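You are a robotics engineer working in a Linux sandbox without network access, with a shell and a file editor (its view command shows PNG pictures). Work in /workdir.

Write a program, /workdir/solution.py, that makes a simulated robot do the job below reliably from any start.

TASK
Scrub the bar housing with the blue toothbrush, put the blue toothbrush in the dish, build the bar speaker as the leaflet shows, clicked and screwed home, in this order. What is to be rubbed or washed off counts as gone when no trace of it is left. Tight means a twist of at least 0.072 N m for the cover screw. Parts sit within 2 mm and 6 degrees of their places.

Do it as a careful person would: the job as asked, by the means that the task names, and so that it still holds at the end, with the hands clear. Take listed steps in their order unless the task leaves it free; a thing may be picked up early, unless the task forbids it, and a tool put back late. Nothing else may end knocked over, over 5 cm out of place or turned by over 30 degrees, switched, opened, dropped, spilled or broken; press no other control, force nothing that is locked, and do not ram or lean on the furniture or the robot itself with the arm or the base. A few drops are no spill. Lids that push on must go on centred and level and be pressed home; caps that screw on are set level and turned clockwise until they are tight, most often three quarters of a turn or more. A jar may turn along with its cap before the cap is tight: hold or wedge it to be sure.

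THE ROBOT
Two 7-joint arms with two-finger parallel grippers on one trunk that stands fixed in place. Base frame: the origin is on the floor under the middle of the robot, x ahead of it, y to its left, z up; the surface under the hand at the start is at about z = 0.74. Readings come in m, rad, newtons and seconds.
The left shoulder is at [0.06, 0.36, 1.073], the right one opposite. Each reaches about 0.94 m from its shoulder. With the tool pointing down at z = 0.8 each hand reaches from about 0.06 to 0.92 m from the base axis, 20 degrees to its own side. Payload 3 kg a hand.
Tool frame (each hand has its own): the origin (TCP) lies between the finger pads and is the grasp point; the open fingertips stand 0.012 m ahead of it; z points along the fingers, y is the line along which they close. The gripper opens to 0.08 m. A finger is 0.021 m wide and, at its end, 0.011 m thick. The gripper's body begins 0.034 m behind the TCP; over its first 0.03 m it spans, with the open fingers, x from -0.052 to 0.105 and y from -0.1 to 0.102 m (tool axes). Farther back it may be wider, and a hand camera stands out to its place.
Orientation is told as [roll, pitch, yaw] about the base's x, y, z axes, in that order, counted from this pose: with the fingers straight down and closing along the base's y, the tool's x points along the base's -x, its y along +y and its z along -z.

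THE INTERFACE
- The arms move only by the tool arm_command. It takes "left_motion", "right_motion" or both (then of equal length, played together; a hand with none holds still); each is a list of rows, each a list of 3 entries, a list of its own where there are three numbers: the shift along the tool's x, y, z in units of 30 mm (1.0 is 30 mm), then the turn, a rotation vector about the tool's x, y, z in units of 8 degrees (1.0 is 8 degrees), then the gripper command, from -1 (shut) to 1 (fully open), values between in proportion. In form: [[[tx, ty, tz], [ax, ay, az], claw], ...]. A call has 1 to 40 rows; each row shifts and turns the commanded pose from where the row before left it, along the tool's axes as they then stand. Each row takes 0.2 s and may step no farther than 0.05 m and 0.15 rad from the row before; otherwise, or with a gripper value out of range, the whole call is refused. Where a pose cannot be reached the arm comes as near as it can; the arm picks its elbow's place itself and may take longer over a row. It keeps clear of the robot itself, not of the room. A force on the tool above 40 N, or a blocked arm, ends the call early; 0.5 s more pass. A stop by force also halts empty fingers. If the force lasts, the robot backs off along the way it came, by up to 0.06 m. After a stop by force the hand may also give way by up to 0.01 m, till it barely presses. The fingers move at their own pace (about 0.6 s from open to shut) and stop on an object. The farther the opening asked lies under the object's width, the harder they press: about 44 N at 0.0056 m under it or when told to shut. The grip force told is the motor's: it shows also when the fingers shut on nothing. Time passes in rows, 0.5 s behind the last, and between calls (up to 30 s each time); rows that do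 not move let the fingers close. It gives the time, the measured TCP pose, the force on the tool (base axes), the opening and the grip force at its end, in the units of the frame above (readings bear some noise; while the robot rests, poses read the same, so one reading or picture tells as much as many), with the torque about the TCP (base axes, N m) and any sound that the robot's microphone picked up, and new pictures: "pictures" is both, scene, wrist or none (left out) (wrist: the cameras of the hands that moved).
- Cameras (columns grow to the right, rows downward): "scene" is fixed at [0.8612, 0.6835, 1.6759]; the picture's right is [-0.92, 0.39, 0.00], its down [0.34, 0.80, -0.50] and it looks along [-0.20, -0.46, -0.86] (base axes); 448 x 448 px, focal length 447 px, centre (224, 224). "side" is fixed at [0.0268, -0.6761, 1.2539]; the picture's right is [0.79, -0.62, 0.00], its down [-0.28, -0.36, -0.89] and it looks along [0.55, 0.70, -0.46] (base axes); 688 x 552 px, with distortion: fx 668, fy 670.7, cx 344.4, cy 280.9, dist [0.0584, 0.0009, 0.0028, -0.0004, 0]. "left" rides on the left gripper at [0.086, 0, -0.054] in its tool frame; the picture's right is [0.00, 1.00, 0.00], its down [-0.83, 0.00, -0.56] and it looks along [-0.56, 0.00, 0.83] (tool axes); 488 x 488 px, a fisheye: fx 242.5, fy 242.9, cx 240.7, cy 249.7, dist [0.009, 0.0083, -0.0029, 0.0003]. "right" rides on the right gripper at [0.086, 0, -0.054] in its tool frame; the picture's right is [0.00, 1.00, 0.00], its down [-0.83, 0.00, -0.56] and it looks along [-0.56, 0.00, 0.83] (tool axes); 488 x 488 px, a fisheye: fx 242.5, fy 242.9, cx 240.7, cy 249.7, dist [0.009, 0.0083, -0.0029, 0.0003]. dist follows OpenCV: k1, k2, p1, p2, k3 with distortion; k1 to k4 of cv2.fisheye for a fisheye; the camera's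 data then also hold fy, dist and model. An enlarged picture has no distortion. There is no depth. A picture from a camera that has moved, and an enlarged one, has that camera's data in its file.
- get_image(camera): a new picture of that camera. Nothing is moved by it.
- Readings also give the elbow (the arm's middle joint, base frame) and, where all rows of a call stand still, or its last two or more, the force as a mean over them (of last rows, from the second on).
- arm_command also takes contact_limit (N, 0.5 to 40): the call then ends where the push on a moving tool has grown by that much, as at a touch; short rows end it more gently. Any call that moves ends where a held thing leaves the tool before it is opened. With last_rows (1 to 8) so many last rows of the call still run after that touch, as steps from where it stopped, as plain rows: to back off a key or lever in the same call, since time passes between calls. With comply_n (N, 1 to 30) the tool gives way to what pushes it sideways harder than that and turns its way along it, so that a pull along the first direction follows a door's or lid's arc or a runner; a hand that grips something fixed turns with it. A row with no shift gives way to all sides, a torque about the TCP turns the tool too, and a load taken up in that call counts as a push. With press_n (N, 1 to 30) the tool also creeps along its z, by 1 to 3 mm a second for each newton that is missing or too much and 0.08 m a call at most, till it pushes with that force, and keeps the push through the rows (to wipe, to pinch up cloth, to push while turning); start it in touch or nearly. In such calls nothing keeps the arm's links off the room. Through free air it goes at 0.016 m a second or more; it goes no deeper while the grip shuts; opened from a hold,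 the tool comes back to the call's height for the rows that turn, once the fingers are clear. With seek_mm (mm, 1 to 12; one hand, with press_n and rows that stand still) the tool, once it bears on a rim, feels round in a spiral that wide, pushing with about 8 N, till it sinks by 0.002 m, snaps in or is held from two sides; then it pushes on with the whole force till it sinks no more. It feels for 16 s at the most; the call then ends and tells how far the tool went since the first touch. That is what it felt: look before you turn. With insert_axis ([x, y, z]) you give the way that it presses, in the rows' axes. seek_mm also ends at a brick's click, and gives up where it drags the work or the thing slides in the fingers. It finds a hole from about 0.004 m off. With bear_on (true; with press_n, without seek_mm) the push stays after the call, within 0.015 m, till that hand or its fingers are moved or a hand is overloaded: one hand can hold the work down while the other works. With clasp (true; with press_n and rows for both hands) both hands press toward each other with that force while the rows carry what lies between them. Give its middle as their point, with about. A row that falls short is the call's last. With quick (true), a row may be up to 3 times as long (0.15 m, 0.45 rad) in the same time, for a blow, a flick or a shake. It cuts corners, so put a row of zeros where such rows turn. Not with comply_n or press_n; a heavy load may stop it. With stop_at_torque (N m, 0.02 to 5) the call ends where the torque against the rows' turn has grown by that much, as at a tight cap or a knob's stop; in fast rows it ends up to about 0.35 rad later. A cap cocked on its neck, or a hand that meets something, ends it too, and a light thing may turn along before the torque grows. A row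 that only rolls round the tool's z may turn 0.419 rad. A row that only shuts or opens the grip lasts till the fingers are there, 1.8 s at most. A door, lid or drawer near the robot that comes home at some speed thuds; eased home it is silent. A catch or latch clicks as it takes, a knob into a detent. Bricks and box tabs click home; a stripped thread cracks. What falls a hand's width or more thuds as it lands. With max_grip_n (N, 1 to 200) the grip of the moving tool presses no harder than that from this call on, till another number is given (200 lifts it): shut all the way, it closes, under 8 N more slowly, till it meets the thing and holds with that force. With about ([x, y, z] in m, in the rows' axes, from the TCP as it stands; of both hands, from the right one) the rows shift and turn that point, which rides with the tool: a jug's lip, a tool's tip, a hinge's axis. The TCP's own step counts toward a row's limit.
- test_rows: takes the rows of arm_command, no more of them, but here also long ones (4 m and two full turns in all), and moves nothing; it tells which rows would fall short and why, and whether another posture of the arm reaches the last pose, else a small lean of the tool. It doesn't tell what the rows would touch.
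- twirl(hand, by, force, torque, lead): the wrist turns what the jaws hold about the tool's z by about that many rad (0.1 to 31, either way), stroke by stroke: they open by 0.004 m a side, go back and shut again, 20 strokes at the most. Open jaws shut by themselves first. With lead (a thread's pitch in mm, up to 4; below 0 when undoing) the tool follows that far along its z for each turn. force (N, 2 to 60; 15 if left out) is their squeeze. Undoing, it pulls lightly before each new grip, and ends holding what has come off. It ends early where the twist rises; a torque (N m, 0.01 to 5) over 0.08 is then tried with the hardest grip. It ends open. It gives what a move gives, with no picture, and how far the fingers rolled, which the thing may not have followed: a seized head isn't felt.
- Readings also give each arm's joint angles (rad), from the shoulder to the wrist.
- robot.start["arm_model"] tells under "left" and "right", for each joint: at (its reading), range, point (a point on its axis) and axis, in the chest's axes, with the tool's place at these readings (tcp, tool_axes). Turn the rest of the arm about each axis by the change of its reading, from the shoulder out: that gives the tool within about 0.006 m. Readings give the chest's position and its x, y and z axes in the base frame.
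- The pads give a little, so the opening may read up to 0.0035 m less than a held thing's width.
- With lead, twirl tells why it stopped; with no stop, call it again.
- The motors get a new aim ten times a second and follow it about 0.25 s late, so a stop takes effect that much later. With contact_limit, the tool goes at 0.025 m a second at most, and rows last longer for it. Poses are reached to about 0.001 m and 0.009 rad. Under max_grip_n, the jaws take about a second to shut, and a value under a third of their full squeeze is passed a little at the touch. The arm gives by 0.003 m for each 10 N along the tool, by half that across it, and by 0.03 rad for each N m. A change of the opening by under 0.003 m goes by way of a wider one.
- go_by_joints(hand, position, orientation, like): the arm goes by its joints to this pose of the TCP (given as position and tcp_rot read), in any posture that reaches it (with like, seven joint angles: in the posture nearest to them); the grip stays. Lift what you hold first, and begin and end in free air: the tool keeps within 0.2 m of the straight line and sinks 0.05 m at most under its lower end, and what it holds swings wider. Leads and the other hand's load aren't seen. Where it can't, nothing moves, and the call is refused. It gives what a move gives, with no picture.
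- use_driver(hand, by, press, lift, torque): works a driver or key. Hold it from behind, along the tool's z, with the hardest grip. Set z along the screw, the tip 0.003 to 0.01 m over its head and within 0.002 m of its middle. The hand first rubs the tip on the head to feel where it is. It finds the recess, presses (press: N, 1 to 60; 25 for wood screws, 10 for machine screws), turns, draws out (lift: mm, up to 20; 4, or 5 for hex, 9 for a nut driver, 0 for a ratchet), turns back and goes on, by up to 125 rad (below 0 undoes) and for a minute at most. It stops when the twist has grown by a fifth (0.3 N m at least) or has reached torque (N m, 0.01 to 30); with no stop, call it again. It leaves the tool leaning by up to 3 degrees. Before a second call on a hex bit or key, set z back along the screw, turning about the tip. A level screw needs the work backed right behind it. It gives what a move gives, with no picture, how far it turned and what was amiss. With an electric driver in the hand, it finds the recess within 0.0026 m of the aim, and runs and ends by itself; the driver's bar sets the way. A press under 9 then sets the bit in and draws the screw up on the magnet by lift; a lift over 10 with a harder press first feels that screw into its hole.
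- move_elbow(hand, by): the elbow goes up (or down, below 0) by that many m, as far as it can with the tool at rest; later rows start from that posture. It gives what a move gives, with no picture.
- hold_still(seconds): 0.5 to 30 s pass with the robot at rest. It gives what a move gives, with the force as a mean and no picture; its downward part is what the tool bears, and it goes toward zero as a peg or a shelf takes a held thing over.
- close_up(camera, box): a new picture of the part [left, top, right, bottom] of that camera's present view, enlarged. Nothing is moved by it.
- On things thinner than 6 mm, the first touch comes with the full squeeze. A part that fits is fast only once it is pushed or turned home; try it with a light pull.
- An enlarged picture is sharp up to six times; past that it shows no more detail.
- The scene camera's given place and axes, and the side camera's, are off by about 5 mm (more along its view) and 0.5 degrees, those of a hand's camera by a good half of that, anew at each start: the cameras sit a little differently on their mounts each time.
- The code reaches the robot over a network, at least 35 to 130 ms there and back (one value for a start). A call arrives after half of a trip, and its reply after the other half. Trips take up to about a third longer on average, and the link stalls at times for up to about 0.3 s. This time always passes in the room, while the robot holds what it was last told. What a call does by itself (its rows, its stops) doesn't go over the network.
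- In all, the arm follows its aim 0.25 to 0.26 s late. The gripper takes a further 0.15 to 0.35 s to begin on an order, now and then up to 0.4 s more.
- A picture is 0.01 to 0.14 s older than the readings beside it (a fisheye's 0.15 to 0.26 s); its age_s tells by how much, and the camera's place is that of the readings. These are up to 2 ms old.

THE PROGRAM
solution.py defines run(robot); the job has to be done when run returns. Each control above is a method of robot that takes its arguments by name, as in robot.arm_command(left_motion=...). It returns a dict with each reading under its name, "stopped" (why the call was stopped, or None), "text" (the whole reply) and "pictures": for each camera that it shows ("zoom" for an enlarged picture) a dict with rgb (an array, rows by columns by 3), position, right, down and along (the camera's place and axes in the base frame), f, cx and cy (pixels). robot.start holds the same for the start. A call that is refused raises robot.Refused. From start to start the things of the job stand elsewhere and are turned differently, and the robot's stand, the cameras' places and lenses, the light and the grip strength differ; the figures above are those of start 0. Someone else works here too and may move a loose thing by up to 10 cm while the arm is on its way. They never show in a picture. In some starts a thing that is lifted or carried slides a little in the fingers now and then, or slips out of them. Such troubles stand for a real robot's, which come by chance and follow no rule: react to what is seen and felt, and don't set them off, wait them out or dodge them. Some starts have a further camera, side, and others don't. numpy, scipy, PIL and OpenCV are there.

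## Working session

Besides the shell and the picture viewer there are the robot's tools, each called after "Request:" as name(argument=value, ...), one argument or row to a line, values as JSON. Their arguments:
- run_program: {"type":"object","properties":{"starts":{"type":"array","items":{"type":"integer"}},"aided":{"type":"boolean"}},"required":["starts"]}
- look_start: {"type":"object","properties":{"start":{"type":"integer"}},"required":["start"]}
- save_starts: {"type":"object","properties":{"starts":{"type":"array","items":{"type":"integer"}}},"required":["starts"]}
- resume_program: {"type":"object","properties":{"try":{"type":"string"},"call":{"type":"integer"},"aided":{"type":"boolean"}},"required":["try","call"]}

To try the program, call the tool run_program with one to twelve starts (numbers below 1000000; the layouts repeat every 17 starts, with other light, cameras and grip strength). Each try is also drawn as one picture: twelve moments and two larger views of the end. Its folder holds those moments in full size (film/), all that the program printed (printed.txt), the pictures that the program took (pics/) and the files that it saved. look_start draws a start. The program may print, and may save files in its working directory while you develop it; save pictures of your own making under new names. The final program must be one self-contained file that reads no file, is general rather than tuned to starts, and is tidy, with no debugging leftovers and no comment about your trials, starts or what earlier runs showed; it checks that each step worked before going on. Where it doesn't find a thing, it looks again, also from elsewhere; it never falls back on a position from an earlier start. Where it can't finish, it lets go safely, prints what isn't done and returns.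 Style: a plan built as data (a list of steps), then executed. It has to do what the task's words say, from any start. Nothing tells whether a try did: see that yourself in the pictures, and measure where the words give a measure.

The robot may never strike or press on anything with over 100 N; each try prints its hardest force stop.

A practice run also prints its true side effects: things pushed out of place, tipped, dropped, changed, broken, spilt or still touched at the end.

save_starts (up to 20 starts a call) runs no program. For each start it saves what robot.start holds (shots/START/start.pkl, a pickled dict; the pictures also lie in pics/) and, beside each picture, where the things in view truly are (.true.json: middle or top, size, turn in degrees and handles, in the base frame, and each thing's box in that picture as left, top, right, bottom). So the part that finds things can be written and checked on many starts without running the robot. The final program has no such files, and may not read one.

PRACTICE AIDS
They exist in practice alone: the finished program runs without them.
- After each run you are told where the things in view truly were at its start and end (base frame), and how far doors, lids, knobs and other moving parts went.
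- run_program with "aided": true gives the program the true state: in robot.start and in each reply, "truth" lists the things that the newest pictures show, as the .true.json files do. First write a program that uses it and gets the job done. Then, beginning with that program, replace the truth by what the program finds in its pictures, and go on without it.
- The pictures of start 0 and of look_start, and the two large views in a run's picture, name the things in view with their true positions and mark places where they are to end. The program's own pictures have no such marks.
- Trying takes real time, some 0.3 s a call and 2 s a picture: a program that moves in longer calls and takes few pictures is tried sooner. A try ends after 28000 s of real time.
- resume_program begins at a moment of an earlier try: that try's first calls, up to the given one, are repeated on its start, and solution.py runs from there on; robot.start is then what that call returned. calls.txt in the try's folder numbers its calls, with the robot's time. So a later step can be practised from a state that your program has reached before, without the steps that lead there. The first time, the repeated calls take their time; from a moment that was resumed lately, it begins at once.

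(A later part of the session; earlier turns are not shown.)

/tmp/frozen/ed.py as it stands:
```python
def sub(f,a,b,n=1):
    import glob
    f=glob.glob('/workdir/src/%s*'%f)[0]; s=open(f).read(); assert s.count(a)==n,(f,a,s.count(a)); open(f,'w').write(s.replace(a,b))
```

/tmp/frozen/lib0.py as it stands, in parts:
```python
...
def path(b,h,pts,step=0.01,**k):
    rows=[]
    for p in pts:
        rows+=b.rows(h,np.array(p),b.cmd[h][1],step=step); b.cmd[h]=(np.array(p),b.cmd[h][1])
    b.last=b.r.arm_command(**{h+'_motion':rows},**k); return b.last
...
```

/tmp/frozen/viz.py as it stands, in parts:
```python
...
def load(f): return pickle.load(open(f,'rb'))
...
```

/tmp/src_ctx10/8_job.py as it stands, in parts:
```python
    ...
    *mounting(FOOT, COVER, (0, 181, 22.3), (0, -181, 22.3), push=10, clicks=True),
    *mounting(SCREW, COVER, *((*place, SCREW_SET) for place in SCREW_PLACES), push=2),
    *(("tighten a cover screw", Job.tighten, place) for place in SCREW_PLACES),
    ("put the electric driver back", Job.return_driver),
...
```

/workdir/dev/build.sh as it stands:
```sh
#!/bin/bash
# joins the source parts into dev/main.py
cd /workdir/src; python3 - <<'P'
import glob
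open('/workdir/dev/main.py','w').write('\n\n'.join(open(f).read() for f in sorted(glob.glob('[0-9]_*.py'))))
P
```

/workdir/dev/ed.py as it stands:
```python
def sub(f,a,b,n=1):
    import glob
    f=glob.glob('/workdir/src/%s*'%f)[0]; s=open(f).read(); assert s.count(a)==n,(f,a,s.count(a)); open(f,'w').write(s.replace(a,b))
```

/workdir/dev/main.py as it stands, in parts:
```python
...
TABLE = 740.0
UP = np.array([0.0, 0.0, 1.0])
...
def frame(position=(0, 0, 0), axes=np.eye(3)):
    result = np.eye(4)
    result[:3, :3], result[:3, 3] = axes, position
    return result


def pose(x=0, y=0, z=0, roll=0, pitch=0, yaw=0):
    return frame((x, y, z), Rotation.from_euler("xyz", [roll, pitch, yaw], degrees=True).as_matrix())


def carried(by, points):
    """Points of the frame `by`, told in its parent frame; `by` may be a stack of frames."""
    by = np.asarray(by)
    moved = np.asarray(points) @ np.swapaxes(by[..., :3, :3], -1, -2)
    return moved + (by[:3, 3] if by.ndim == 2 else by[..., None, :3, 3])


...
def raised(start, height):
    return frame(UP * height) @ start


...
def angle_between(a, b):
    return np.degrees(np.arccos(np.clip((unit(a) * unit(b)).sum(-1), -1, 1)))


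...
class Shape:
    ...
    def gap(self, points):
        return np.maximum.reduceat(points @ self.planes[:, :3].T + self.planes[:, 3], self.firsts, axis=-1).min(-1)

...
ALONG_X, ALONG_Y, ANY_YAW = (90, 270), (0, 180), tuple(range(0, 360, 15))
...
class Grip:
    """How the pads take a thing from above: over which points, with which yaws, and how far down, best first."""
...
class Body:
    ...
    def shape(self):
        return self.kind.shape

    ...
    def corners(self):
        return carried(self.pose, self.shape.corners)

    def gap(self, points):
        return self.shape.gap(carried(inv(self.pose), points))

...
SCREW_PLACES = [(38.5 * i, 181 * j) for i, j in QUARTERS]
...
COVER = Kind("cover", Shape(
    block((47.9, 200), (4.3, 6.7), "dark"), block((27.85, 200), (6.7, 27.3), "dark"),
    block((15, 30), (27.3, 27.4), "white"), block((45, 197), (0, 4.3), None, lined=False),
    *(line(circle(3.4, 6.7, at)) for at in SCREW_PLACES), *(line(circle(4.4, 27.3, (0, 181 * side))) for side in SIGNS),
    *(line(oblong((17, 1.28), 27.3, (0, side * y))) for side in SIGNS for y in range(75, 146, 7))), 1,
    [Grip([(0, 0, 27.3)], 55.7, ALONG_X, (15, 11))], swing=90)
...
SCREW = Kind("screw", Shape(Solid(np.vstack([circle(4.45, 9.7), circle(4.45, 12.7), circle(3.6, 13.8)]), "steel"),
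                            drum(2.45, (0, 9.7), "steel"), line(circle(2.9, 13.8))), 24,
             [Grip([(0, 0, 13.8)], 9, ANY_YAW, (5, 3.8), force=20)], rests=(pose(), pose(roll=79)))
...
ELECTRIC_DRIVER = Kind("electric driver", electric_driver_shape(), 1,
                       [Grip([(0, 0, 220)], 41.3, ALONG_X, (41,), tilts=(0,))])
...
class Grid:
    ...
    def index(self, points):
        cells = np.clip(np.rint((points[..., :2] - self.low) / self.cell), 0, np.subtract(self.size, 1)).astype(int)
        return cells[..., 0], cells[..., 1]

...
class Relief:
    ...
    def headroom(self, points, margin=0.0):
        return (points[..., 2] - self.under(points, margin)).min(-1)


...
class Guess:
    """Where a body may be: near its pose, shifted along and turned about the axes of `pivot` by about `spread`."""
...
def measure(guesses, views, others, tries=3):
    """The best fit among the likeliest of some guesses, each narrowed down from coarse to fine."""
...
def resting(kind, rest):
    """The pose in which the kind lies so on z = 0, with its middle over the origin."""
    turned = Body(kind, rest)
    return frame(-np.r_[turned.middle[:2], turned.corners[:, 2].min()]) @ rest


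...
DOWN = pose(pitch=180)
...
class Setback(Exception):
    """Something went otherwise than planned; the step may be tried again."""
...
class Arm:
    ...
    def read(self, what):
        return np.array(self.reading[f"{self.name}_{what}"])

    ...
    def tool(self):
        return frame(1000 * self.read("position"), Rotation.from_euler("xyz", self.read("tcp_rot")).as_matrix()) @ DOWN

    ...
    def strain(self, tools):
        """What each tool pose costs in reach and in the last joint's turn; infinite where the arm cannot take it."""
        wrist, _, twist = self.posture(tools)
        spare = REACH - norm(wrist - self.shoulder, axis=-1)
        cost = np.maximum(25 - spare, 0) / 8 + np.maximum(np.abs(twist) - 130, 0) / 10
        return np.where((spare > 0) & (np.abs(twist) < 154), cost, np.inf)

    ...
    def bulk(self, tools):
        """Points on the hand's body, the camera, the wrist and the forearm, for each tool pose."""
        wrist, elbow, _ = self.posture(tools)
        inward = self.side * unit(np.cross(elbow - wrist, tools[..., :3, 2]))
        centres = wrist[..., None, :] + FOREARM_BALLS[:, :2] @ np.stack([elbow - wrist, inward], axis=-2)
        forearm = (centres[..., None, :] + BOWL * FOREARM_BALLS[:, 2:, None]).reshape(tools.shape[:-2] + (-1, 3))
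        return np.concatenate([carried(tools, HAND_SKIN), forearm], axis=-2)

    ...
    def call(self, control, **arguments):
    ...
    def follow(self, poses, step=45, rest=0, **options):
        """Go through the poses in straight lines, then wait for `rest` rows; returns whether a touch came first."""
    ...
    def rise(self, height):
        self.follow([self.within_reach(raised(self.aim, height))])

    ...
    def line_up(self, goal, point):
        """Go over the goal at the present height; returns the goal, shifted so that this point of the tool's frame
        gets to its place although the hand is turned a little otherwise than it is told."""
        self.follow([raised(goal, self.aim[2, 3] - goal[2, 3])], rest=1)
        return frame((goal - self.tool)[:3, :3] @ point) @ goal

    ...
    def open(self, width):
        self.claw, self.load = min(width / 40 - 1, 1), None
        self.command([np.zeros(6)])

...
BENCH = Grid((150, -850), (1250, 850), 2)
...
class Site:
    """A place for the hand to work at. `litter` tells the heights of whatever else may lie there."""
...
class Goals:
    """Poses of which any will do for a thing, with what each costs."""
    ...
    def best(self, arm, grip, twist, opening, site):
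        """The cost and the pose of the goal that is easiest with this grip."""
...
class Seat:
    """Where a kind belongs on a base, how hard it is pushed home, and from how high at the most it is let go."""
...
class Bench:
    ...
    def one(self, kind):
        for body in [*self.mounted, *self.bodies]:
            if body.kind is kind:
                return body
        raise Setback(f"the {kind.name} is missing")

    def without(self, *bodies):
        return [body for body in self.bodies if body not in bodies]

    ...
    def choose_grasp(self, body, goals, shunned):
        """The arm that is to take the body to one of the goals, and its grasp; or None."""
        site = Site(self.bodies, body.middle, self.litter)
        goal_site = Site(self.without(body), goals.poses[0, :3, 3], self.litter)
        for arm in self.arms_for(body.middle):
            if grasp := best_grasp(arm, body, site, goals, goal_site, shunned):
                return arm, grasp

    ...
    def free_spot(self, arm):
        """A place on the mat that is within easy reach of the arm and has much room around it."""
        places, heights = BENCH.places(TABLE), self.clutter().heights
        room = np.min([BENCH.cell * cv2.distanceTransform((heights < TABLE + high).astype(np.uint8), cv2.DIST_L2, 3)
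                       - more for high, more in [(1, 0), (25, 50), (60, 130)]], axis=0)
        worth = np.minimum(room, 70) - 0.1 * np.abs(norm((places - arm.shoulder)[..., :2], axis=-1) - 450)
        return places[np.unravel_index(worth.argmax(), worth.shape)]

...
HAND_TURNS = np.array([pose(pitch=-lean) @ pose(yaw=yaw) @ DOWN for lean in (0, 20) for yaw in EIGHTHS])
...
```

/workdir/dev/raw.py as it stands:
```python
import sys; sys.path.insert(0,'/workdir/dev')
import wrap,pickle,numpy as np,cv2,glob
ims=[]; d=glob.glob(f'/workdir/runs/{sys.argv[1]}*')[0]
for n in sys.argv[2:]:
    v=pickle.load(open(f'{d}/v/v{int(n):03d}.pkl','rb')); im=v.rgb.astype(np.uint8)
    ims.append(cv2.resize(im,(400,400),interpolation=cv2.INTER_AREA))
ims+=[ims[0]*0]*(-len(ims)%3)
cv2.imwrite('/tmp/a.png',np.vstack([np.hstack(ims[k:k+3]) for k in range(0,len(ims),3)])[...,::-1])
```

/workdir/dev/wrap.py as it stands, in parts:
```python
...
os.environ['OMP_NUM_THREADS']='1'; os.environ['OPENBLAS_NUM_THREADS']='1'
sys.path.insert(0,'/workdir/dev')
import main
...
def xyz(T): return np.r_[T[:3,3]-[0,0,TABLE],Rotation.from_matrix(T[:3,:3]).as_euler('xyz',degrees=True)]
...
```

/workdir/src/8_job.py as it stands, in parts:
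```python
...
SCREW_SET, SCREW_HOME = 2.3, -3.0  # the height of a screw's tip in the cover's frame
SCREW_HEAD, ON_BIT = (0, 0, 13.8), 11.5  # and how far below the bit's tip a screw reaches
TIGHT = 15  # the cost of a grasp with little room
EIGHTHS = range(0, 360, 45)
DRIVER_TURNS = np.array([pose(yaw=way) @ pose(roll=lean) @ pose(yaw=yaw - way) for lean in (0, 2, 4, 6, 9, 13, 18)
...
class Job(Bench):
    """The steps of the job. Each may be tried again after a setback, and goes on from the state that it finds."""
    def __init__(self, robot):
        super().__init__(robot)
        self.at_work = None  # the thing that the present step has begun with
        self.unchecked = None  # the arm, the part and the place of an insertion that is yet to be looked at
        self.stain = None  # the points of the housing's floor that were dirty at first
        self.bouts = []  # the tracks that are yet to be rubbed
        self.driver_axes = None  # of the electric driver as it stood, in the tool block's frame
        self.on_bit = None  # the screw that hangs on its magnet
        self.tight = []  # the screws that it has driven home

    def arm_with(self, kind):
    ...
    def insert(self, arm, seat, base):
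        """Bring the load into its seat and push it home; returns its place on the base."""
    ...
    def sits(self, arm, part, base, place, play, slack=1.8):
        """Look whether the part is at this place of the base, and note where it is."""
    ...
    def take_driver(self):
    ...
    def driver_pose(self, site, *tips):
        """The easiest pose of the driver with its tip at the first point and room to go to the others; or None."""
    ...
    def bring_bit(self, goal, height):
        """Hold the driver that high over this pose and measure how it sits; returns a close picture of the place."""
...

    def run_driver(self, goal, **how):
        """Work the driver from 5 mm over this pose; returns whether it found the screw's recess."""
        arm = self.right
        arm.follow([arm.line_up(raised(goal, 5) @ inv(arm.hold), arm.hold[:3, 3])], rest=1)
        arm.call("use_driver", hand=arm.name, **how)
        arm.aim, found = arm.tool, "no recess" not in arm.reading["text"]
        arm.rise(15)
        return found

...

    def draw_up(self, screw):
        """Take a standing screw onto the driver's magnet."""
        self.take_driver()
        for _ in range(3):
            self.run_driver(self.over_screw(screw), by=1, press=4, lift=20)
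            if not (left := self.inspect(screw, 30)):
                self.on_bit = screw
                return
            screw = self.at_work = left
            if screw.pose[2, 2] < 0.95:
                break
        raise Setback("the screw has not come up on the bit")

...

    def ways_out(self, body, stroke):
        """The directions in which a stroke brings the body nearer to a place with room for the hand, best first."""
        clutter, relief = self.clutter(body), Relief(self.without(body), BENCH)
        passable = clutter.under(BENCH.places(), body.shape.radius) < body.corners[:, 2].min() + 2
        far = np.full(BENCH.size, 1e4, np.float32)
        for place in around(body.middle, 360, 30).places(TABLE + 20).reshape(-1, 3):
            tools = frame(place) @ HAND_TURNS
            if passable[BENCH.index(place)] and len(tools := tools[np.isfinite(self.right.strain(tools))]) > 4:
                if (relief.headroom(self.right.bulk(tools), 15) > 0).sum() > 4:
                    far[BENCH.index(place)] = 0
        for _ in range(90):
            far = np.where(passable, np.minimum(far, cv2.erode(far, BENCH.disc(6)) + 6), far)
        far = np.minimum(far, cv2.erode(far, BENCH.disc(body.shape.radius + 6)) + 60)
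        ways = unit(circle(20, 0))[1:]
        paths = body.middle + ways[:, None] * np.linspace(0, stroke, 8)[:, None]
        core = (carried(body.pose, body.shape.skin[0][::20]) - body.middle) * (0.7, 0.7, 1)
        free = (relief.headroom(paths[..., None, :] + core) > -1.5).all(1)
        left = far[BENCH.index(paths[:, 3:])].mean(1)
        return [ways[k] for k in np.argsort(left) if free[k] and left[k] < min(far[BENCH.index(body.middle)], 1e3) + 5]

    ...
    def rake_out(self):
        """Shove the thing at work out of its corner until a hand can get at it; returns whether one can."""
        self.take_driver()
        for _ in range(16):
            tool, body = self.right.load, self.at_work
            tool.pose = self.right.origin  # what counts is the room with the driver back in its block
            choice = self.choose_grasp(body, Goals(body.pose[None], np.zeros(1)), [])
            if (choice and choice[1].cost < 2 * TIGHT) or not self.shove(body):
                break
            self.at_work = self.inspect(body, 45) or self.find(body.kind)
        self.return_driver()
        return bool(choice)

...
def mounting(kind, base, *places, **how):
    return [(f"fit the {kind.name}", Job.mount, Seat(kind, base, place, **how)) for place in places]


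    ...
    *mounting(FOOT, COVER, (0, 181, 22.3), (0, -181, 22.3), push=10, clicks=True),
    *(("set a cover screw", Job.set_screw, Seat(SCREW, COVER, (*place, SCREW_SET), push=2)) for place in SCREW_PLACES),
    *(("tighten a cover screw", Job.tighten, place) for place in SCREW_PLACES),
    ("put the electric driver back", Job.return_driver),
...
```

```bash
cd /workdir; cp -r src dev/src_ctx14a; cat > /tmp/e1.py <<'E'
import sys; sys.path.insert(0,'/workdir/dev')
from ed import sub
s=open('/workdir/src/8_job.py').read()
a=s.index('    def draw_up(self, screw):'); b=s.index('    def ways_out(')
s=s[:a]+s[b:]
a=s.index('    def run_driver('); b=s.index('    def ways_out(')
s=s[:a]+'''    def drive(self, screw):
        """Set the bit on a screw that stands in its hole, and run the driver."""
        arm, head = self.right, carried(screw.pose, SCREW_HEAD)
        goal = self.driver_pose(Site(self.without(screw, arm.load), head, self.litter), head)
        if goal is None:
            raise Setback("the electric driver cannot get at the screw")
        fit = measure([Guess(screw, (1, 1, 0.1, 2, 2, 0))], [self.bring_bit(goal, 8)], self.without(screw))
        goal[:3, 3] = carried((fit.body if fit.good else screw).pose, SCREW_HEAD)
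        arm.follow([arm.line_up(raised(goal, 5) @ inv(arm.hold), arm.hold[:3, 3])], rest=1)
        arm.call("use_driver", hand=arm.name, by=125, press=10, lift=4, torque=0.2)
        arm.aim, missed = arm.tool, "no recess" in arm.reading["text"]
        arm.rise(15)
        if missed:
            raise Setback("the bit has not found the screw's recess")

    def tighten(self, place):
        cover = self.one(COVER)
        screw = min((body for body in self.mounted if body.kind is SCREW),
                    key=lambda body: norm(body.middle - carried(cover.pose, (*place, 0))))
        self.take_driver()
        self.drive(screw)
        if not self.sits(self.right, screw, cover, pose(*place, SCREW_HOME), 2, 1):
            raise Setback("the screw is not home")

'''+s[b:]
s=s.replace('''SCREW_HEAD, ON_BIT = (0, 0, 13.8), 11.5  # and how far below the bit's tip a screw reaches
TIGHT = 15  # the cost of a grasp with little room
''','''SCREW_HEAD = (0, 0, 13.8)
TIGHT = 30  # the cost of a grasp with little room
''').replace('2 * TIGHT','TIGHT').replace('''        self.on_bit = None  # the screw that hangs on its magnet
        self.tight = []  # the screws that it has driven home
''','').replace('''    *(("set a cover screw", Job.set_screw, Seat(SCREW, COVER, (*place, SCREW_SET), push=2)) for place in SCREW_PLACES),
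''','''    *mounting(SCREW, COVER, *((*place, SCREW_SET) for place in SCREW_PLACES), push=2),
''')
open('/workdir/src/8_job.py','w').write(s)
E
python3 /tmp/e1.py; bash dev/build.sh; cat > /tmp/r1.py <<'E'
import sys; sys.path.insert(0,'/workdir/dev')
import wrap; from wrap import *
def show(g): return 'none' if g is None else '%s open %.0f cost %.1f'%(xyz(raised(g.before@DOWN,TABLE)).round(0),g.opening,g.cost)
job,*_=pickle.load(open('/workdir/runs/054_start14/s19.pkl','rb')); st=pickle.load(open(f'/workdir/shots/14/start.pkl','rb'))
for a in (job.left,job.right): a.reading=st
print([ (xyz(b.pose).round(0)) for b in job.bodies if b.kind is SCREW], job.area)
b=[b for b in job.bodies if b.kind is SCREW and b.pose[0,3]>810][0]
C=job.one(COVER); tool=job.one(ELECTRIC_DRIVER)
goals=Seat(SCREW,COVER,(38.5,-181,SCREW_SET)).goals(C)
def aside(b):
    spot=job.free_spot(job.right)
    poses = np.array([frame(spot) @ pose(yaw=yaw) @ resting(b.kind, rest) for rest in b.kind.rests for yaw in range(0, 360, 15)])
    g=Goals(poses, angle_between(poses[:, :3, 2], UP - (0.4, 0, 0)) / 12); c=job.choose_grasp(b,g,[])
    if not c: return 'none'
    arm=c[0]; cost,goal=g.best(arm,c[1].after,np.array(0.),9,Site(job.without(b),spot,job.litter))
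    return show(c[1])+' -> tilt %.0f'%angle_between(goal[:3,2],UP)
if sys.argv[1]=='a':
  for xy in [(820,-230),(650,-480)]:
    for yaw in range(0,360,60):
        b.pose=pose(*xy,TABLE,yaw=yaw)@resting(SCREW,SCREW.rests[1]); t=time.time()
        c=job.choose_grasp(b,goals,[]); print(xy,yaw,b.pose[:3,2],'direct',show(c and c[1]),'| aside',aside(b),'%.0fs'%(time.time()-t),flush=True)
else:
  c=job.choose_grasp(tool,Goals(tool.pose[None],np.zeros(1)),[]); arm=job.right; origin=tool.pose
  st=dict(st); st['right_opening']=0.0415; arm.reading=st
  for k in range(12):
    arm.load=None; tool.pose=origin; t=time.time()
    ch=job.choose_grasp(b,Goals(b.pose[None],np.zeros(1)),[]); print(k,b.middle,show(ch and ch[1]),'%.0fs'%(time.time()-t))
    if ch and ch[1].cost<TIGHT: break
    arm.load,arm.hold=tool,inv(c[1].after)
    body=b; floor, stroke = body.corners[:, 2].min(), max(2 * body.shape.radius, 25)
    site = Site(job.without(body, arm.load), body.middle, job.litter); ws=job.ways_out(body, stroke); print('  ways',[round(np.degrees(np.arctan2(w[1],w[0]))) for w in ws])
    for way in ws:
        behind = body.middle - way * np.arange(100)[:, None]
        start = np.r_[behind[np.argmax(body.gap(behind) > 7), :2], floor + 2.5]
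        goal = job.driver_pose(site, *(start + way * length for length in np.linspace(0, stroke + 4, 3)))
        if goal is not None: print('  way',way,xyz(goal)); b.pose=pose(*(b.middle+way*stroke)[:2],TABLE,yaw=np.degrees(np.arctan2(way[1],way[0]))+90)@resting(SCREW,SCREW.rests[1]); break
    else: print('no way'); break
E
export OMP_NUM_THREADS=1; (timeout 150 python3 /tmp/r1.py a > /tmp/ra.txt 2>&1 &); timeout 150 python3 /tmp/r1.py b; cat /tmp/ra.txt
```

```text
[array([ 821., -317.,    0.,    0.,    0.,    0.]), array([ 633., -321.,   -0.,    0.,    0.,    0.]), array([ 661., -494.,    0.,    0.,    0.,    0.]), array([ 624., -366.,   -0.,    0.,   -0.,   -0.])] [[ 453.4 -662.6]
 [1037.4  512.4]]
0 [ 820.7 -317.4  746.9] none 2s
  ways [100, 90, 80, 110, 70, 60, 50, 40, 30, 20, 120, 10]
  way [-0.2  1.   0. ] [ 822.8 -329.2    2.5    0.     0.     0. ]
1 [ 816.4 -292.8  743.8] none 1s
  ways [100, 90, 80, 70, 60, 40, 50]
  way [-0.2  1.   0. ] [ 819.  -307.6    2.5    0.     0.     0. ]
2 [ 812.  -268.2  743.8] none 1s
  ways [130, 140, 110, 120, 150, 160, 100, 90, 80, 70, 60, 50, 40]
  way [-0.6  0.8  0. ] [ 823.  -281.2    2.5    0.     0.  -135. ]
3 [ 796.  -249.   743.8] none 1s
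  ways [130, 120, 140, 150, 160, 170, 180, -170, 110, -160, -150]
  way [-0.6  0.8  0. ] [ 805.6 -260.5    2.5    0.     0.   -90. ]
4 [ 779.9 -229.9  743.8] none 1s
  ways [80, 90, 100, 110, 120, 130, 140, 150, 160, 170, 180]
  way [0.2 1.  0. ] [ 777.7 -242.7    2.5    0.     0.   -90. ]
5 [ 784.3 -205.2  743.8] none 1s
  ways [100, 90, 110, 120, 130, 140, 150, 160, 170, 180]
  way [-0.2  1.   0. ] [ 787.  -221.     2.5    0.     0.   -90. ]
6 [ 779.9 -180.6  743.8] none 1s
  ways []
no way
[array([ 821., -317.,    0.,    0.,    0.,    0.]), array([ 633., -321.,   -0.,    0.,    0.,    0.]), array([ 661., -494.,    0.,    0.,    0.,    0.]), array([ 624., -366.,   -0.,    0.,   -0.,   -0.])] [[ 453.4 -662.6]
 [1037.4  512.4]]
(820, -230) 0 [ 0.  -1.   0.2] direct none | aside none 3s
(820, -230) 60 [ 0.9 -0.5  0.2] direct none | aside none 3s
(820, -230) 120 [0.9 0.5 0.2] direct none | aside none 3s
(820, -230) 180 [0.  1.  0.2] direct none | aside none 3s
(820, -230) 240 [-0.9  0.5  0.2] direct none | aside none 3s
(820, -230) 300 [-0.9 -0.5  0.2] direct none | aside none 3s
(650, -480) 0 [ 0.  -1.   0.2] direct none | aside none 4s
(650, -480) 60 [ 0.9 -0.5  0.2] direct none | aside [ 0. 11.  7. -0. 75. 90.] open 19 cost 17.7 -> tilt 79 3s
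(650, -480) 120 [0.9 0.5 0.2] direct none | aside none 3s
(650, -480) 180 [0.  1.  0.2] direct none | aside none 3s
(650, -480) 240 [-0.9  0.5  0.2] direct [  0.  11.  17.   0. -30. -90.] open 19 cost 30.7 | aside [ 0.  8. 21. -0. 75. 90.] open 19 cost 10.2 -> tilt 79 3s
```

```bash
cd /workdir; cat > /tmp/e1.py <<'E'
import sys; sys.path.insert(0,'/workdir/dev')
from ed import sub
sub('8','''                if (relief.headroom(self.right.bulk(tools), 15) > 0).sum() > 4:
                    far[BENCH.index(place)] = 0
''','''                far[BENCH.index(place)] = 40 * (len(HAND_TURNS) - (relief.headroom(self.right.bulk(tools), 15) > 0).sum())
''')
sub('8','''            if passable[BENCH.index(place)] and len(tools := tools[np.isfinite(self.right.strain(tools))]) > 4:
                far[BENCH.index(place)] = 40 * (len(HAND_TURNS) - (relief.headroom(self.right.bulk(tools), 15) > 0).sum())
''','''            if passable[BENCH.index(place)] and len(tools := tools[np.isfinite(self.right.strain(tools))]):
                roomy = relief.headroom(self.right.bulk(tools), 15) > 0
                far[BENCH.index(place)] = 40 * (len(HAND_TURNS) - roomy.sum())
''')
sub('2','''             [Grip([(0, 0, 13.8)], 9, ANY_YAW, (5, 3.8), force=20)], rests=(pose(), pose(roll=79)))''',
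'''             [Grip([(0, 0, 13.8)], 9, ANY_YAW, (5, 3.8), force=20),
              Grip([(0, -7, 3.5)], 14.5, ALONG_Y, (5,), force=20, lying=pose(roll=79))], rests=(pose(), pose(roll=79)))''')
E
python3 /tmp/e1.py; bash dev/build.sh; sed -i 's/for xy in \[(820,-230),(650,-480)\]/for xy in [job.free_spot(job.right)[:2]]/; s/range(0,360,60)/range(0,360,45)/' /tmp/r1.py; export OMP_NUM_THREADS=1; (timeout 150 python3 /tmp/r1.py a > /tmp/ra.txt 2>&1 &); timeout 150 python3 /tmp/r1.py b | tail -n +3; sleep 8; tail -n +3 /tmp/ra.txt; python3 -c "
import sys; sys.path.insert(0,'dev'); from main import *
b=Body(SCREW,pose(roll=79)); print(b.corners.min(0),b.corners.max(0),b.middle)"
```

```text
0 [ 820.7 -317.4  746.9] none 2s
  ways [100, 90, 110, 80, 70, 60, 50, 40, 30, 120, 20, 10]
  way [-0.2  1.   0. ] [ 822.8 -329.2    2.5    0.     0.     0. ]
1 [ 816.4 -292.8  743.8] none 1s
  ways [100, 90, 80, 70, 60, 50, 40, 30]
  way [-0.2  1.   0. ] [ 819.  -307.6    2.5    0.     0.     0. ]
2 [ 812.  -268.2  743.8] none 1s
  ways [130, 140, 110, 120, 150, 160, 100, 90, 80, 70, 60, 50, 40]
  way [-0.6  0.8  0. ] [ 823.  -281.2    2.5    0.     0.  -135. ]
3 [ 796.  -249.   743.8] none 1s
  ways [130, 120, 140, 150, 160, 170, 180, -170, 110, -160, -150]
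  way [-0.6  0.8  0. ] [ 805.6 -260.5    2.5    0.     0.   -90. ]
4 [ 779.9 -229.9  743.8] none 2s
  ways [80, 90, 100, 110, 120, 130, 140, 150, 160, 170, 180]
  way [0.2 1.  0. ] [ 777.7 -242.7    2.5    0.     0.   -90. ]
5 [ 784.3 -205.2  743.8] none 1s
  ways [100, 90, 110, 120, 130, 140, 150, 160, 170, 180]
  way [-0.2  1.   0. ] [ 787.  -221.     2.5    0.     0.   -90. ]
6 [ 779.9 -180.6  743.8] none 1s
  ways [90, 80, 100, 110, 120, 130, 140, 150, 160, 170, 180]
  way [0. 1. 0.] [ 779.9 -195.6    2.5    0.     0.   -90. ]
7 [ 779.9 -155.6  743.8] [  4.   9.   9.  79.   0. 180.] open 24 cost 14.9 1s
[ 500. -550.] 0 [ 0.  -1.   0.2] direct [  0.  11.  17.   0. -30. -90.] open 19 cost 25.6 | aside [ 0.  9. 14. -0. 75. 90.] open 19 cost 7.4 -> tilt 79 3s
[ 500. -550.] 45 [ 0.7 -0.7  0.2] direct none | aside [ 0.  9. 14. -0. 75. 90.] open 19 cost 7.8 -> tilt 79 4s
[ 500. -550.] 90 [ 1.  -0.   0.2] direct none | aside [  0.   9.  14.  -0. -75. -90.] open 19 cost 8.0 -> tilt 79 4s
[ 500. -550.] 135 [0.7 0.7 0.2] direct none | aside [  0.   9.  14.  -0. -75. -90.] open 19 cost 7.8 -> tilt 79 4s
[ 500. -550.] 180 [0.  1.  0.2] direct [  0.  11.  17.   0. -30. -90.] open 19 cost 24.5 | aside [ 0.  9. 14. -0. 75. 90.] open 19 cost 7.8 -> tilt 79 3s
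[ 500. -550.] 225 [-0.7  0.7  0.2] direct [  0.  11.  17.   0. -30. -90.] open 19 cost 23.2 | aside [ 0.  9. 14. -0. 75. 90.] open 19 cost 7.3 -> tilt 79 3s
[ 500. -550.] 270 [-1.   0.   0.2] direct [  0.  11.  17.   0. -30. -90.] open 19 cost 23.6 | aside [ 0.  9. 14. -0. 75. 90.] open 19 cost 6.7 -> tilt 79 3s
[ 500. -550.] 315 [-0.7 -0.7  0.2] direct [  0.  11.  17.   0. -30. -90.] open 19 cost 23.8 | aside [ 0.  9. 14. -0. 75. 90.] open 19 cost 7.0 -> tilt 79 3s
[ -4.5042219  -14.23117444  -2.50344739] [4.5042219  0.46598953 6.77756889] [ 0.         -6.77322757  1.31658207]
```

```bash
cd /workdir
python3 dev/check.py; dev/multi "{45:dict(steps=[0,1,2,3,7,10],cap=1600),31:dict(steps=[0,16,19,20,21,22],cap=1500),24:dict(steps=[0,16,*range(19,29)],cap=1600),29:dict(steps=[0,7,16,17,18,19,20,21,22],cap=1500,go_on=True),20:dict(steps=[0,1,2,3,4],cap=1200),23:dict(steps=[0,7,10],cap=1000),25:dict(steps=[0,16,17,18],cap=900),26:dict(steps=[0,7,10],cap=800),30:dict(steps=[0,16,17,18],cap=900)}"
```

```text
long lines []
```

Request:
run_program(
  starts=[45,31,24,29,20,23,25,26,30],
)

```text
start 45: the simulator could not run this start; take another

start 31: the simulator could not run this start; take another

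start 24: the simulator could not run this start; take another

start 29: the simulator could not run this start; take another

start 20: the simulator could not run this start; take another

start 23: the simulator could not run this start; take another

start 25: the simulator could not run this start; take another

start 26: the program ran to its end; ended at 135 s after 64 calls; force stops 0; side effects: none; picture: runs/066_start26/film.png
truly, at the start (base frame, m): blue toothbrush middle [0.76, 0.229, 0.758], turned -90.0 degrees; bar housing middle [0.515, 0.07, 0.764], turned -90.0 degrees; bar dish top [0.775, -0.015, 0.744], turned -90.0 degrees; bar cover middle [0.639, 0.066, 0.754], turned -92.0 degrees; driver gasket middle [0.485, 0.469, 0.752], turned -87.0 degrees; bar driver middle [0.86, 0.437, 0.753], turned -103.0 degrees; bass tube middle [0.435, 0.239, 0.755], turned -177.0 degrees; driver gasket middle [0.48, 0.369, 0.752], turned -90.0 degrees; bar driver middle [0.477, 0.552, 0.753], turned -13.0 degrees; bass tube middle [0.832, 0.31, 0.755], turned 59.0 degrees; bar battery middle [0.549, -0.464, 0.749], turned 43.0 degrees; main board middle [0.509, -0.271, 0.753], turned 86.0 degrees; driver clamp middle [0.615, 0.456, 0.751], turned -97.0 degrees; rubber foot middle [0.588, -0.254, 0.747], turned -125.0 degrees; driver clamp middle [0.676, 0.327, 0.751], turned -39.0 degrees; rubber foot middle [0.64, -0.164, 0.747], turned -11.0 degrees
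truly, at the end (base frame, m): blue toothbrush middle [0.76, 0.229, 0.758], turned -90.0 degrees; bar housing middle [0.515, 0.07, 0.764], turned -90.0 degrees; bar dish top [0.775, -0.015, 0.744], turned -90.0 degrees; bar cover middle [0.639, 0.066, 0.754], turned -92.0 degrees; driver gasket middle [0.485, 0.469, 0.752], turned -87.0 degrees; bar driver middle [0.86, 0.437, 0.753], turned -103.0 degrees; bass tube middle [0.435, 0.239, 0.755], turned -177.0 degrees; driver gasket middle [0.48, 0.369, 0.752], turned -90.0 degrees; bar driver middle [0.477, 0.552, 0.753], turned -13.0 degrees; bass tube middle [0.832, 0.31, 0.755], turned 59.0 degrees; bar battery middle [0.549, -0.464, 0.749], turned 43.0 degrees; main board middle [0.509, -0.271, 0.753], turned 86.0 degrees; driver clamp middle [0.615, 0.456, 0.751], turned -97.0 degrees; rubber foot middle [0.588, -0.254, 0.747], turned -125.0 degrees; driver clamp middle [0.676, 0.327, 0.751], turned -39.0 degrees; rubber foot middle [0.64, -0.164, 0.747], turned -11.0 degrees
time cap at 7
calls 64 sim 134.9 real 1145

start 30: the simulator could not run this start; take another
```

```bash
cd /workdir; free -m; ps aux --sort=-%mem | head -8 | cut -c1-200; df -h /workdir /tmp | cat; du -sh runs; for d in runs/066*; do echo $d $(ls $d | tr '\n' ' '); tail -2 $d/log.txt | cut -c1-150; done; grep -v ' \. ' runs/066_start26/log.txt | cut -c1-100 | head -40; cat /sys/fs/cgroup/memory.max /sys/fs/cgroup/memory.events /sys/fs/cgroup/memory.peak 2>/dev/null
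```

```text
               total        used        free      shared  buff/cache   available
Mem:            3987         356        3231          13         630        3630
Swap:              0           0           0
USER       PID %CPU %MEM    VSZ   RSS TTY      STAT START   TIME COMMAND
root         1  0.6  0.3  69716 14592 ?        S<Ll Dec21   3:49 /process_api --firecracker-init --addr 0.0.0.0:2024 --max-ws-buffer-size 32768 --block-local-connections --log-vsock-port 5002 --contro
agent    26358  0.0  0.1   7112  4228 ?        R    02:56   0:00 ps aux --sort=-%mem
agent    26360  0.0  0.0   7696  3372 ?        S    02:56   0:00 cut -c1-200
agent    26353  0.0  0.0   5912  3200 ?        S    02:56   0:00 bash /dev/fd/3
agent    26359  0.0  0.0   7696  3192 ?        S    02:56   0:00 head -8
agent     1382  0.0  0.0   5912  3188 ?        Ss   Dec21   0:01 bash /dev/fd/3
Filesystem      Size  Used Avail Use% Mounted on
/dev/vda        252G   12G   70G  15% /
/dev/vda        252G   12G   70G  15% /
9.7G	runs
runs/066_start20 log.txt pics printed.txt s00.pkl solution.py v
  67  144 1063   search battery | [ 875.9 -420.2   -0.    -0.     0.     2.3] e0.57 c0.94 q0.55 v013
  67  144 1097   search bass tube | [684.2 470.6  -0.    0.   -0.   -0. ] e0.75 c0.94 q0.71 | [639.3 458.7  -0.    0.    0.    0. ] e0.74 c0.85 q0.66 
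runs/066_start23 log.txt pics printed.txt s00.pkl solution.py v
  64  136 1100   search driver | [578.1 519.1   0.   -0.    0.   -8.7] e0.66 c0.78 q0.54 | [770.8 369.8   0.    0.   -0.  122.8] e0.52 c0.79 q0.42 | [
  64  136 1118   search clamp | [545.3 398.4   1.3   0.3   1.6 169.6] e0.70 c0.96 q0.60 | [620.7 443.1   0.   -0.    0.   67.9] e0.57 c0.95 q0.56 v013
runs/066_start24 log.txt pics printed.txt s00.pkl solution.py v
  64  144  743   fit tool block [ 719.2 -264.9   -0.    -0.     0.1   -0.1] d [-0.4 -0.1  0.   0.   0.   0.1] e0.61 c0.95 o1.00 n3140  v011 v012 v013
  64  144  745   fit leaflet [838.  152.7   0.    0.    0.   -0.7] d [ 0.9  1.1  0.   0.   0.  -0.4] e0.67 c0.70 o1.00 n1595  v011 v012 v013
runs/066_start25 log.txt pics printed.txt s00.pkl solution.py v
  66  134  734   fit leaflet [755.3  89.1   0.    0.1   0.   -3. ] d [ 0.5  1.7  0.   0.   0.  -0.2] e0.78 c0.66 o1.00 n1510  v011 v012 v013
  66  134  967   search cover | [568.8  51.1   0.2  -0.1   0.   -0.2] e0.63 c0.96 q0.61 | [423.9 206.7  17.1   0.1   0.4  89.4] e0.17 c0.54 q0.07 v013
runs/066_start26 calls.txt film film.png log.txt pics printed.txt s00.pkl s07.pkl solution.py v
  64  135 1143   search screw | [ 550.3 -368.4   -0.    -0.    -0.     0. ] e0.59 c0.90 q0.55 | [ 678.9 -400.7    0.     0.     0.     0. ] e0.49 c0.9
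  64  135 1144 STEP 7 fit the main board
runs/066_start29 log.txt pics printed.txt s00.pkl solution.py v
  65  137 1056   search battery | [ 494.6 -279.5   -0.     0.     0.   116.5] e0.56 c0.92 q0.53 v013
  65  137 1101   search bass tube | [663.2 263.6  -0.    0.   -0.   -0. ] e0.66 c0.84 q0.56 | [759.9 285.2  -0.    0.   -0.   -0. ] e0.68 c0.79 q0.56 
runs/066_start30 log.txt pics printed.txt s00.pkl solution.py v
  64  138 1092   search bass tube | [801.6 367.7  -0.    0.    0.    0. ] e0.71 c0.89 q0.65 | [864.6 444.5   0.    0.   -0.   -0. ] e0.68 c0.77 q0.57 
  64  138 1120   search driver | [642.5 348.9   0.   -0.   -0.  -82.6] e0.69 c0.75 q0.53 | [712.2 472.2  -0.   -0.   -0.    4.2] e0.62 c0.78 q0.50 v01
runs/066_start31 log.txt pics printed.txt s00.pkl solution.py v
  67  142  198   fit tool block [ 770.3 -365.3   -0.     0.     0.1   -0.1] d [-0.2  2.3 -0.   0.   0.   0.2] e0.69 c0.98 o1.00 n2945  v011 v012 v013
  67  142  199   fit leaflet [902.3 -21.2   0.    0.    0.    1.2] d [-0.3  3.3  0.  -0.   0.  -0.3] e0.83 c0.63 o1.00 n1715  v011 v012 v013
runs/066_start45 log.txt pics printed.txt s00.pkl solution.py v
  67  147 1048   search toothbrush | [859.5 179.5  10.   -0.    0.   -0. ] e0.87 c0.93 q0.77 v013
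  67  147 1066   search battery | [ 641.9 -252.    -0.     0.    -0.   107.2] e0.59 c0.89 q0.55 v013
   0    0    0 STEP 0 look around
   2    2    3   pic v001 left
   4    3    6   pic v002 right
   4    3   15   search housing in its nest | [508.6  72.2   0.    0.    0.   -0.4] e0.49 c0.85 q0.3
   8   14   23   pic v003 left
  11   18   28   pic v004 left
  14   22   33   pic v005 left
  17   28   37   pic v006 left
  20   33   45   pic v007 left
  23   39   51   pic v008 left
  27   49   59   pic v009 right
  30   54   64   pic v010 right
  33   58   68   pic v011 right
  36   63   73   pic v012 right
  36   63   80   search tool block | [ 719.1 -264.9    0.     0.     0.    -1.1] e0.36 c0.72 q0.29 |
  36   63   86   search leaflet | [882.5 100.7   0.    0.    0.   -1.9] e0.72 c0.66 q0.53 v012
  39   75   94   pic v013 right
  42   84  102   pic v014 right
  45   89  107   pic v015 right
  48   93  111   pic v016 right
  51   98  117   pic v017 right
  51   98  117   fit housing [514.   72.9   1.9   0.    0.    0. ] d [ 5.4  0.7  1.9  0.  -0.   0.4]
  51   98  118   fit housing [512.4  69.    2.    0.    0.   -0.2] d [ 3.8 -3.2  2.   0.  -0.   0.2]
  51   98  118   fit housing [513.1  71.7   1.7   0.    0.   -0.1] d [ 4.5 -0.5  1.7  0.   0.   0.2]
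  51   98  118   fit housing [515.1  71.6   2.7   0.    0.   -0.1] d [ 6.5 -0.7  2.7 -0.  -0.   0.3]
  51   98  125   fit housing [ 509.5   77.     6.5   -0.    -0.  -179.7] d [ 0.9  4.8  6.4  0.  -0. 
  51   98  125   fit housing [512.4  69.    2.   -0.   -0.  179.8] d [ 3.8 -3.2  2.   0.  -0.   0.2]
  51   98  126   fit housing [507.1  71.6   8.6  -0.   -0.  179.9] d [-1.5 -0.6  8.6  0.  -0.   0.2]
  51   98  126   fit housing [515.1  71.6   2.7  -0.   -0.  179.9] d [ 6.5 -0.6  2.6 -0.  -0.   0.3]
  51   98  134   calib right [-0.98, 1.85, 2.87, 0.35, -0.14, -0.05] [515.   69.8   0.    0.    0.  
  55  119  146   pic v018 left
  58  126  153   pic v019 left
  61  130  157   pic v020 left
  64  135  163   pic v021 left
  64  135  164   fit housing [516.5  73.8   3.6   0.    0.   -0.4] d [ 1.5  4.   3.6 -0.  -0.  -0.3]
  64  135  165   fit housing [510.7  66.8   3.9   0.    0.   -0.4] d [-4.3 -3.   3.9  0.   0.  -0.3]
  64  135  166   fit housing [510.4  70.3   4.5   0.    0.   -0.6] d [-4.6  0.4  4.5  0.  -0.  -0.5]
  64  135  167   fit housing [515.   71.3   5.8   0.    0.   -0.5] d [ 0.   1.5  5.8  0.  -0.  -0.5]
  64  135  183   fit housing [516.4  73.8   3.5  -0.   -0.  179.6] d [ 1.3  4.   3.4 -0.  -0.  -0.4]
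  64  135  183   fit housing [507.1  63.5   7.9  -0.   -0.  179.5] d [-7.9 -6.3  7.8 -0.   0.  -0.4]
```

```bash
cd /workdir; sed -n 1,150p src/4_vision.py; cat src/3_relief.py; sed -n 1,30p src/1_geometry.py; grep -n "cache" src/*.py
```

```text
# ---------------------------------------------------------------------------------------------------------------------
# Seeing

def sample(image, pixels):
    """The image's values at these pixels."""
    rows = pixels.reshape(-1, pixels.shape[-2], 2).astype(np.float32)
    values = cv2.remap(image, rows, None, cv2.INTER_LINEAR, borderMode=cv2.BORDER_REPLICATE)
    return values.reshape(pixels.shape[:-1] + image.shape[2:])


def blurred(image, sigma):
    return cv2.GaussianBlur(image, (0, 0), sigma)


def tints(rgb):
    """Red and blue against green, and brightness, as logarithms."""
    red, green, blue = np.moveaxis(np.log(rgb + 8), -1, 0)
    return np.stack([red - green, blue - green, (red + green + blue) / 3], -1)


def likeness(tint, colour):
    """How well tints, told against the mat's, suit a colour: from 0 to 1."""
    low, high = np.array(COLOURS[colour], np.float32).T
    beyond = np.maximum(np.maximum(low - tint, tint - high), 0) / np.float32([0.035, 0.035, 0.15])
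    return np.exp(-(beyond ** 2).sum(-1))


def mat_tint(rgb):
    """The tint of the bluish mat that fills much of this picture."""
    tint = tints(blurred(rgb.astype(np.float32), 1.5))[::3, ::3].reshape(-1, 3)
    tint = tint[tint[:, 2] > np.quantile(tint[:, 2], 0.3)]
    bluish = tint[:, 1] - tint[:, 0]
    middle = np.median(tint[bluish > np.quantile(bluish, 0.75)], 0)
    for _ in range(5):
        middle = np.median(tint[norm(tint[:, :2] - middle[:2], axis=1) < 0.05], 0)
    return middle


@dataclass
class Eye:
    """A hand's camera: where it sits on the tool, and the tint that the table's mat has in its pictures."""
    mount: np.ndarray
    mat: np.ndarray = None


class View:
    """An enlarged picture, with the pose and the opening of the hand that took it."""

    def __init__(self, picture, eye, tool, opening):
        self.eye, self.tool, self.hand = eye, tool, hand_bodies(tool, opening)
        self.rgb = picture["rgb"].astype(np.float32)
        self.focal, self.centre = picture["f"], np.array([picture["cx"], picture["cy"]]) - 0.5
        self.size = np.array(self.rgb.shape[1::-1])
        self.maps = {}

    @property
    def camera(self):
        return self.tool @ self.eye.mount

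    @property
    def projection(self):
        (u, v), f = self.centre, self.focal
        return np.array([[f, 0, u, 0], [0, f, v, 0], [0, 0, 1, 0]]) @ inv(self.camera)

    def pixels(self, poses, points):
        """The pixels of a body's points, for each of many poses."""
        rows = (self.projection @ poses).swapaxes(0, 1).reshape(-1, 4).astype(np.float32)
        u, v, depth = (rows @ np.c_[points, np.ones(len(points))].T.astype(np.float32)).reshape(3, len(poses), -1)
        return np.stack([u / depth, v / depth], -1)

    def project(self, points):
        """The pixels of the points, and the picture's scale there in pixels per mm."""
        local = carried(inv(self.camera), points)
        scale = self.focal / np.maximum(local[..., 2], 1)
        return local[..., :2] * scale[..., None] + self.centre, scale

    def shows(self, points, others=()):
        """Which points are in the picture, not hidden by the hand or by the other bodies."""
        pixels = self.project(points)[0]
        seen = ((pixels > 3) & (pixels < self.size - 4)).all(1)
        if seen.any():
            eye, bodies = self.camera[:3, 3], [*self.hand, *others]
            rays, offsets = unit(points[seen] - eye), np.array([body.middle for body in bodies]) - eye
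            axis, sizes = rays.mean(0), np.array([body.shape.radius for body in bodies]) / norm(offsets, axis=1)
            aside = angle_between(offsets, axis) - np.where(sizes < 1, np.degrees(np.arcsin(np.minimum(sizes, 1))), 180)
            for k in np.flatnonzero(aside < angle_between(rays, axis).max()):
                seen[seen] = ~bodies[k].hides(points[seen], eye)
        return seen

    @cached_property
    def tint(self):
        return tints(blurred(self.rgb, 1.0)) - self.eye.mat

    @cached_property
    def slopes(self):
        """Per pixel: the squared colour gradient, in units of a faint edge, as a vector of twice its angle."""
        smooth = blurred(self.rgb, 1.1)
        across, down = np.gradient(smooth, axis=1), np.gradient(smooth, axis=0)
        slopes = np.stack([(across ** 2 - down ** 2).sum(2), 2 * (across * down).sum(2)], -1)
        slopes /= blurred(smooth.mean(2), 2)[..., None] + 30
        return slopes / (12 * np.quantile(norm(slopes, axis=2), 0.35) + 0.03)

    def edge_map(self, sigma):
        sigma = round(max(sigma, 1))
        if sigma not in self.maps:
            size = norm(self.slopes, axis=2, keepdims=True)
            self.maps[sigma] = blurred(self.slopes / (size + 2 * np.sqrt(size) + 1e-6), sigma) * max(sigma / 2, 1)
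        return self.maps[sigma]

    def colour_map(self, colour):
        if colour not in self.maps:
            self.maps[colour] = likeness(self.tint, colour)
        return self.maps[colour]

    def outline(self, body, others, spacing=5):
        """The body's edge samples that this view shows: points, directions, and lengths in pixels."""
        points, directions, left, right, lengths, crease, lot = body.shape.edges
        to_eye = carried(inv(body.pose), self.camera[:3, 3]) - points
        front, back = (to_eye * left).sum(1) > 0, (to_eye * right).sum(1) > 0
        placed = carried(body.pose, points)
        pixels, scale = self.project(placed)
        lengths = lengths * scale * norm(np.cross(unit(to_eye), directions), axis=1)
        kept = np.flatnonzero(((front != back) | (front & crease)) & (lot < lengths / spacing))
        kept = kept[self.shows(placed[kept], [body, *others])]
        return points[kept], directions[kept], np.maximum(lengths[kept], spacing)

    def crossings(self, points, directions):
        """Pixels and scale of edge samples, and the direction across the edge in the picture."""
        pixels, scale = self.project(points)
        along = unit(self.project(points + 0.1 * directions)[0] - pixels)
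        return pixels, scale, along[:, ::-1] * (1, -1)

    def nearest_edges(self, pixels, across, window):
        """The offset of the likeliest edge across each sample, in pixels, and its strength from 0 to 1."""
        steps = np.arange(-np.ceil(2.5 * window) - 1, np.ceil(2.5 * window) + 2)
        slopes = sample(self.slopes, pixels[:, None] + across[:, None] * steps[:, None])
        profile = np.sqrt(np.maximum((slopes * doubled(across)[:, None]).sum(-1), 0))
        before, here, after = profile[:, :-2], profile[:, 1:-1], profile[:, 2:]
        strength = here ** 2 / (here ** 2 + here + 1) * ((here >= before) & (here >= after))
        offsets = steps[1:-1] + (after - before) / np.maximum(4 * here - 2 * before - 2 * after, 1e-6)
        best = np.arange(len(pixels)), (strength * np.exp(-(steps[1:-1] / window) ** 2 / 2)).argmax(1)
        return np.where(strength[best] > 0, offsets[best], 0), strength[best]

    def colour_match(self, body, poses, others):
        """Per pose, the summed likeness of the skin samples that this view shows; and how many those are."""
        points, normals, owner = body.shape.skin
        placed = carried(body.pose, points)
        facing = (unit(self.camera[:3, 3] - placed) * (normals @ body.pose[:3, :3].T)).sum(1)
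        kept = np.flatnonzero(facing > np.maximum(2 * lots(len(points), 4)[:, 3], 0.2))
        kept = kept[self.shows(placed[kept], [body, *others])]
# ---------------------------------------------------------------------------------------------------------------------
# The bench seen from above

class Grid:
    """Square cells over a level rectangle: rows run along x, columns along y."""

    def __init__(self, low, high, cell):
        self.low, self.cell = np.array(low[:2], float), cell
        self.size = tuple(np.ceil((np.array(high[:2]) - self.low) / cell).astype(int) + 1)

    def places(self, z=0.0):
        x, y = (np.indices(self.size) * self.cell) + self.low[:, None, None]
        return np.stack([x, y, np.broadcast_to(z, self.size)], -1)

    def index(self, points):
        cells = np.clip(np.rint((points[..., :2] - self.low) / self.cell), 0, np.subtract(self.size, 1)).astype(int)
        return cells[..., 0], cells[..., 1]

    def disc(self, radius):
        steps = np.arange(-int(radius / self.cell), int(radius / self.cell) + 1) * self.cell
        return (np.hypot(*np.meshgrid(steps, steps)) <= radius + 0.2 * self.cell).astype(np.uint8)


class Relief:
    """The heights and colours of the bodies' upper sides. What stays above it can come and go vertically."""

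    def __init__(self, bodies, grid, ground=TABLE):
        self.grid, self.widened = grid, {}
        self.heights, self.colours = np.full(grid.size, ground, np.float32), np.full(grid.size, "", "U8")
        places = grid.places()
        for body in bodies:
            for solid in body.shape.solids:
                rows, columns = grid.index(carried(body.pose, solid.corners))
                window = np.s_[rows.min():rows.max() + 1, columns.min():columns.max() + 1]
                planes = solid.planes @ inv(body.pose)
                steep = np.where(np.abs(planes[:, 2]) < 1e-4, 1e-4, planes[:, 2])
                levels = -(places[window][..., :2] @ planes[:, :2].T + planes[:, 3]) / steep
                top = levels[..., steep > 0].min(-1)
                higher = (top >= levels[..., steep < 0].max(-1)) & (top > self.heights[window])
                self.heights[window][higher], self.colours[window][higher] = top[higher], solid.colour or ""

    def under(self, points, margin=0.0):
        """The greatest height within the margin of each point."""
        if margin not in self.widened:
            self.widened[margin] = cv2.dilate(self.heights, self.grid.disc(margin))
        return self.widened[margin][self.grid.index(points)]

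    def headroom(self, points, margin=0.0):
        return (points[..., 2] - self.under(points, margin)).min(-1)


def around(point, half, cell):
    return Grid(np.subtract(point[:2], half), np.add(point[:2], half), cell)
"""Scrub the bar housing, put the toothbrush in the dish, and build the bar speaker.

Every thing has a model made of convex solids. The models serve to find the things in the pictures of the hand
cameras, to measure their poses by their edges, and to keep the hands clear of them. The job is the list PLAN.
Lengths are in mm, angles in degrees and forces in N; poses are 4 x 4 matrices in the base frame.
"""
import re
from contextlib import suppress
from dataclasses import dataclass, field, replace
from functools import cache, cached_property
from itertools import combinations, product

import cv2
import numpy as np
from numpy.linalg import inv, norm
from scipy.spatial import ConvexHull
from scipy.spatial.transform import Rotation

TABLE = 740.0
UP = np.array([0.0, 0.0, 1.0])
CREASE = 40  # a sharper bend between two faces shows as a line


# ---------------------------------------------------------------------------------------------------------------------
# Geometry

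def frame(position=(0, 0, 0), axes=np.eye(3)):
    result = np.eye(4)
    result[:3, :3], result[:3, 3] = axes, position
    return result
src/1_geometry.py:10:from functools import cache, cached_property
src/1_geometry.py:141:    @cached_property
src/1_geometry.py:154:    @cached_property
src/4_vision.py:90:    @cached_property
src/4_vision.py:94:    @cached_property
src/6_plans.py:71:@cache
```

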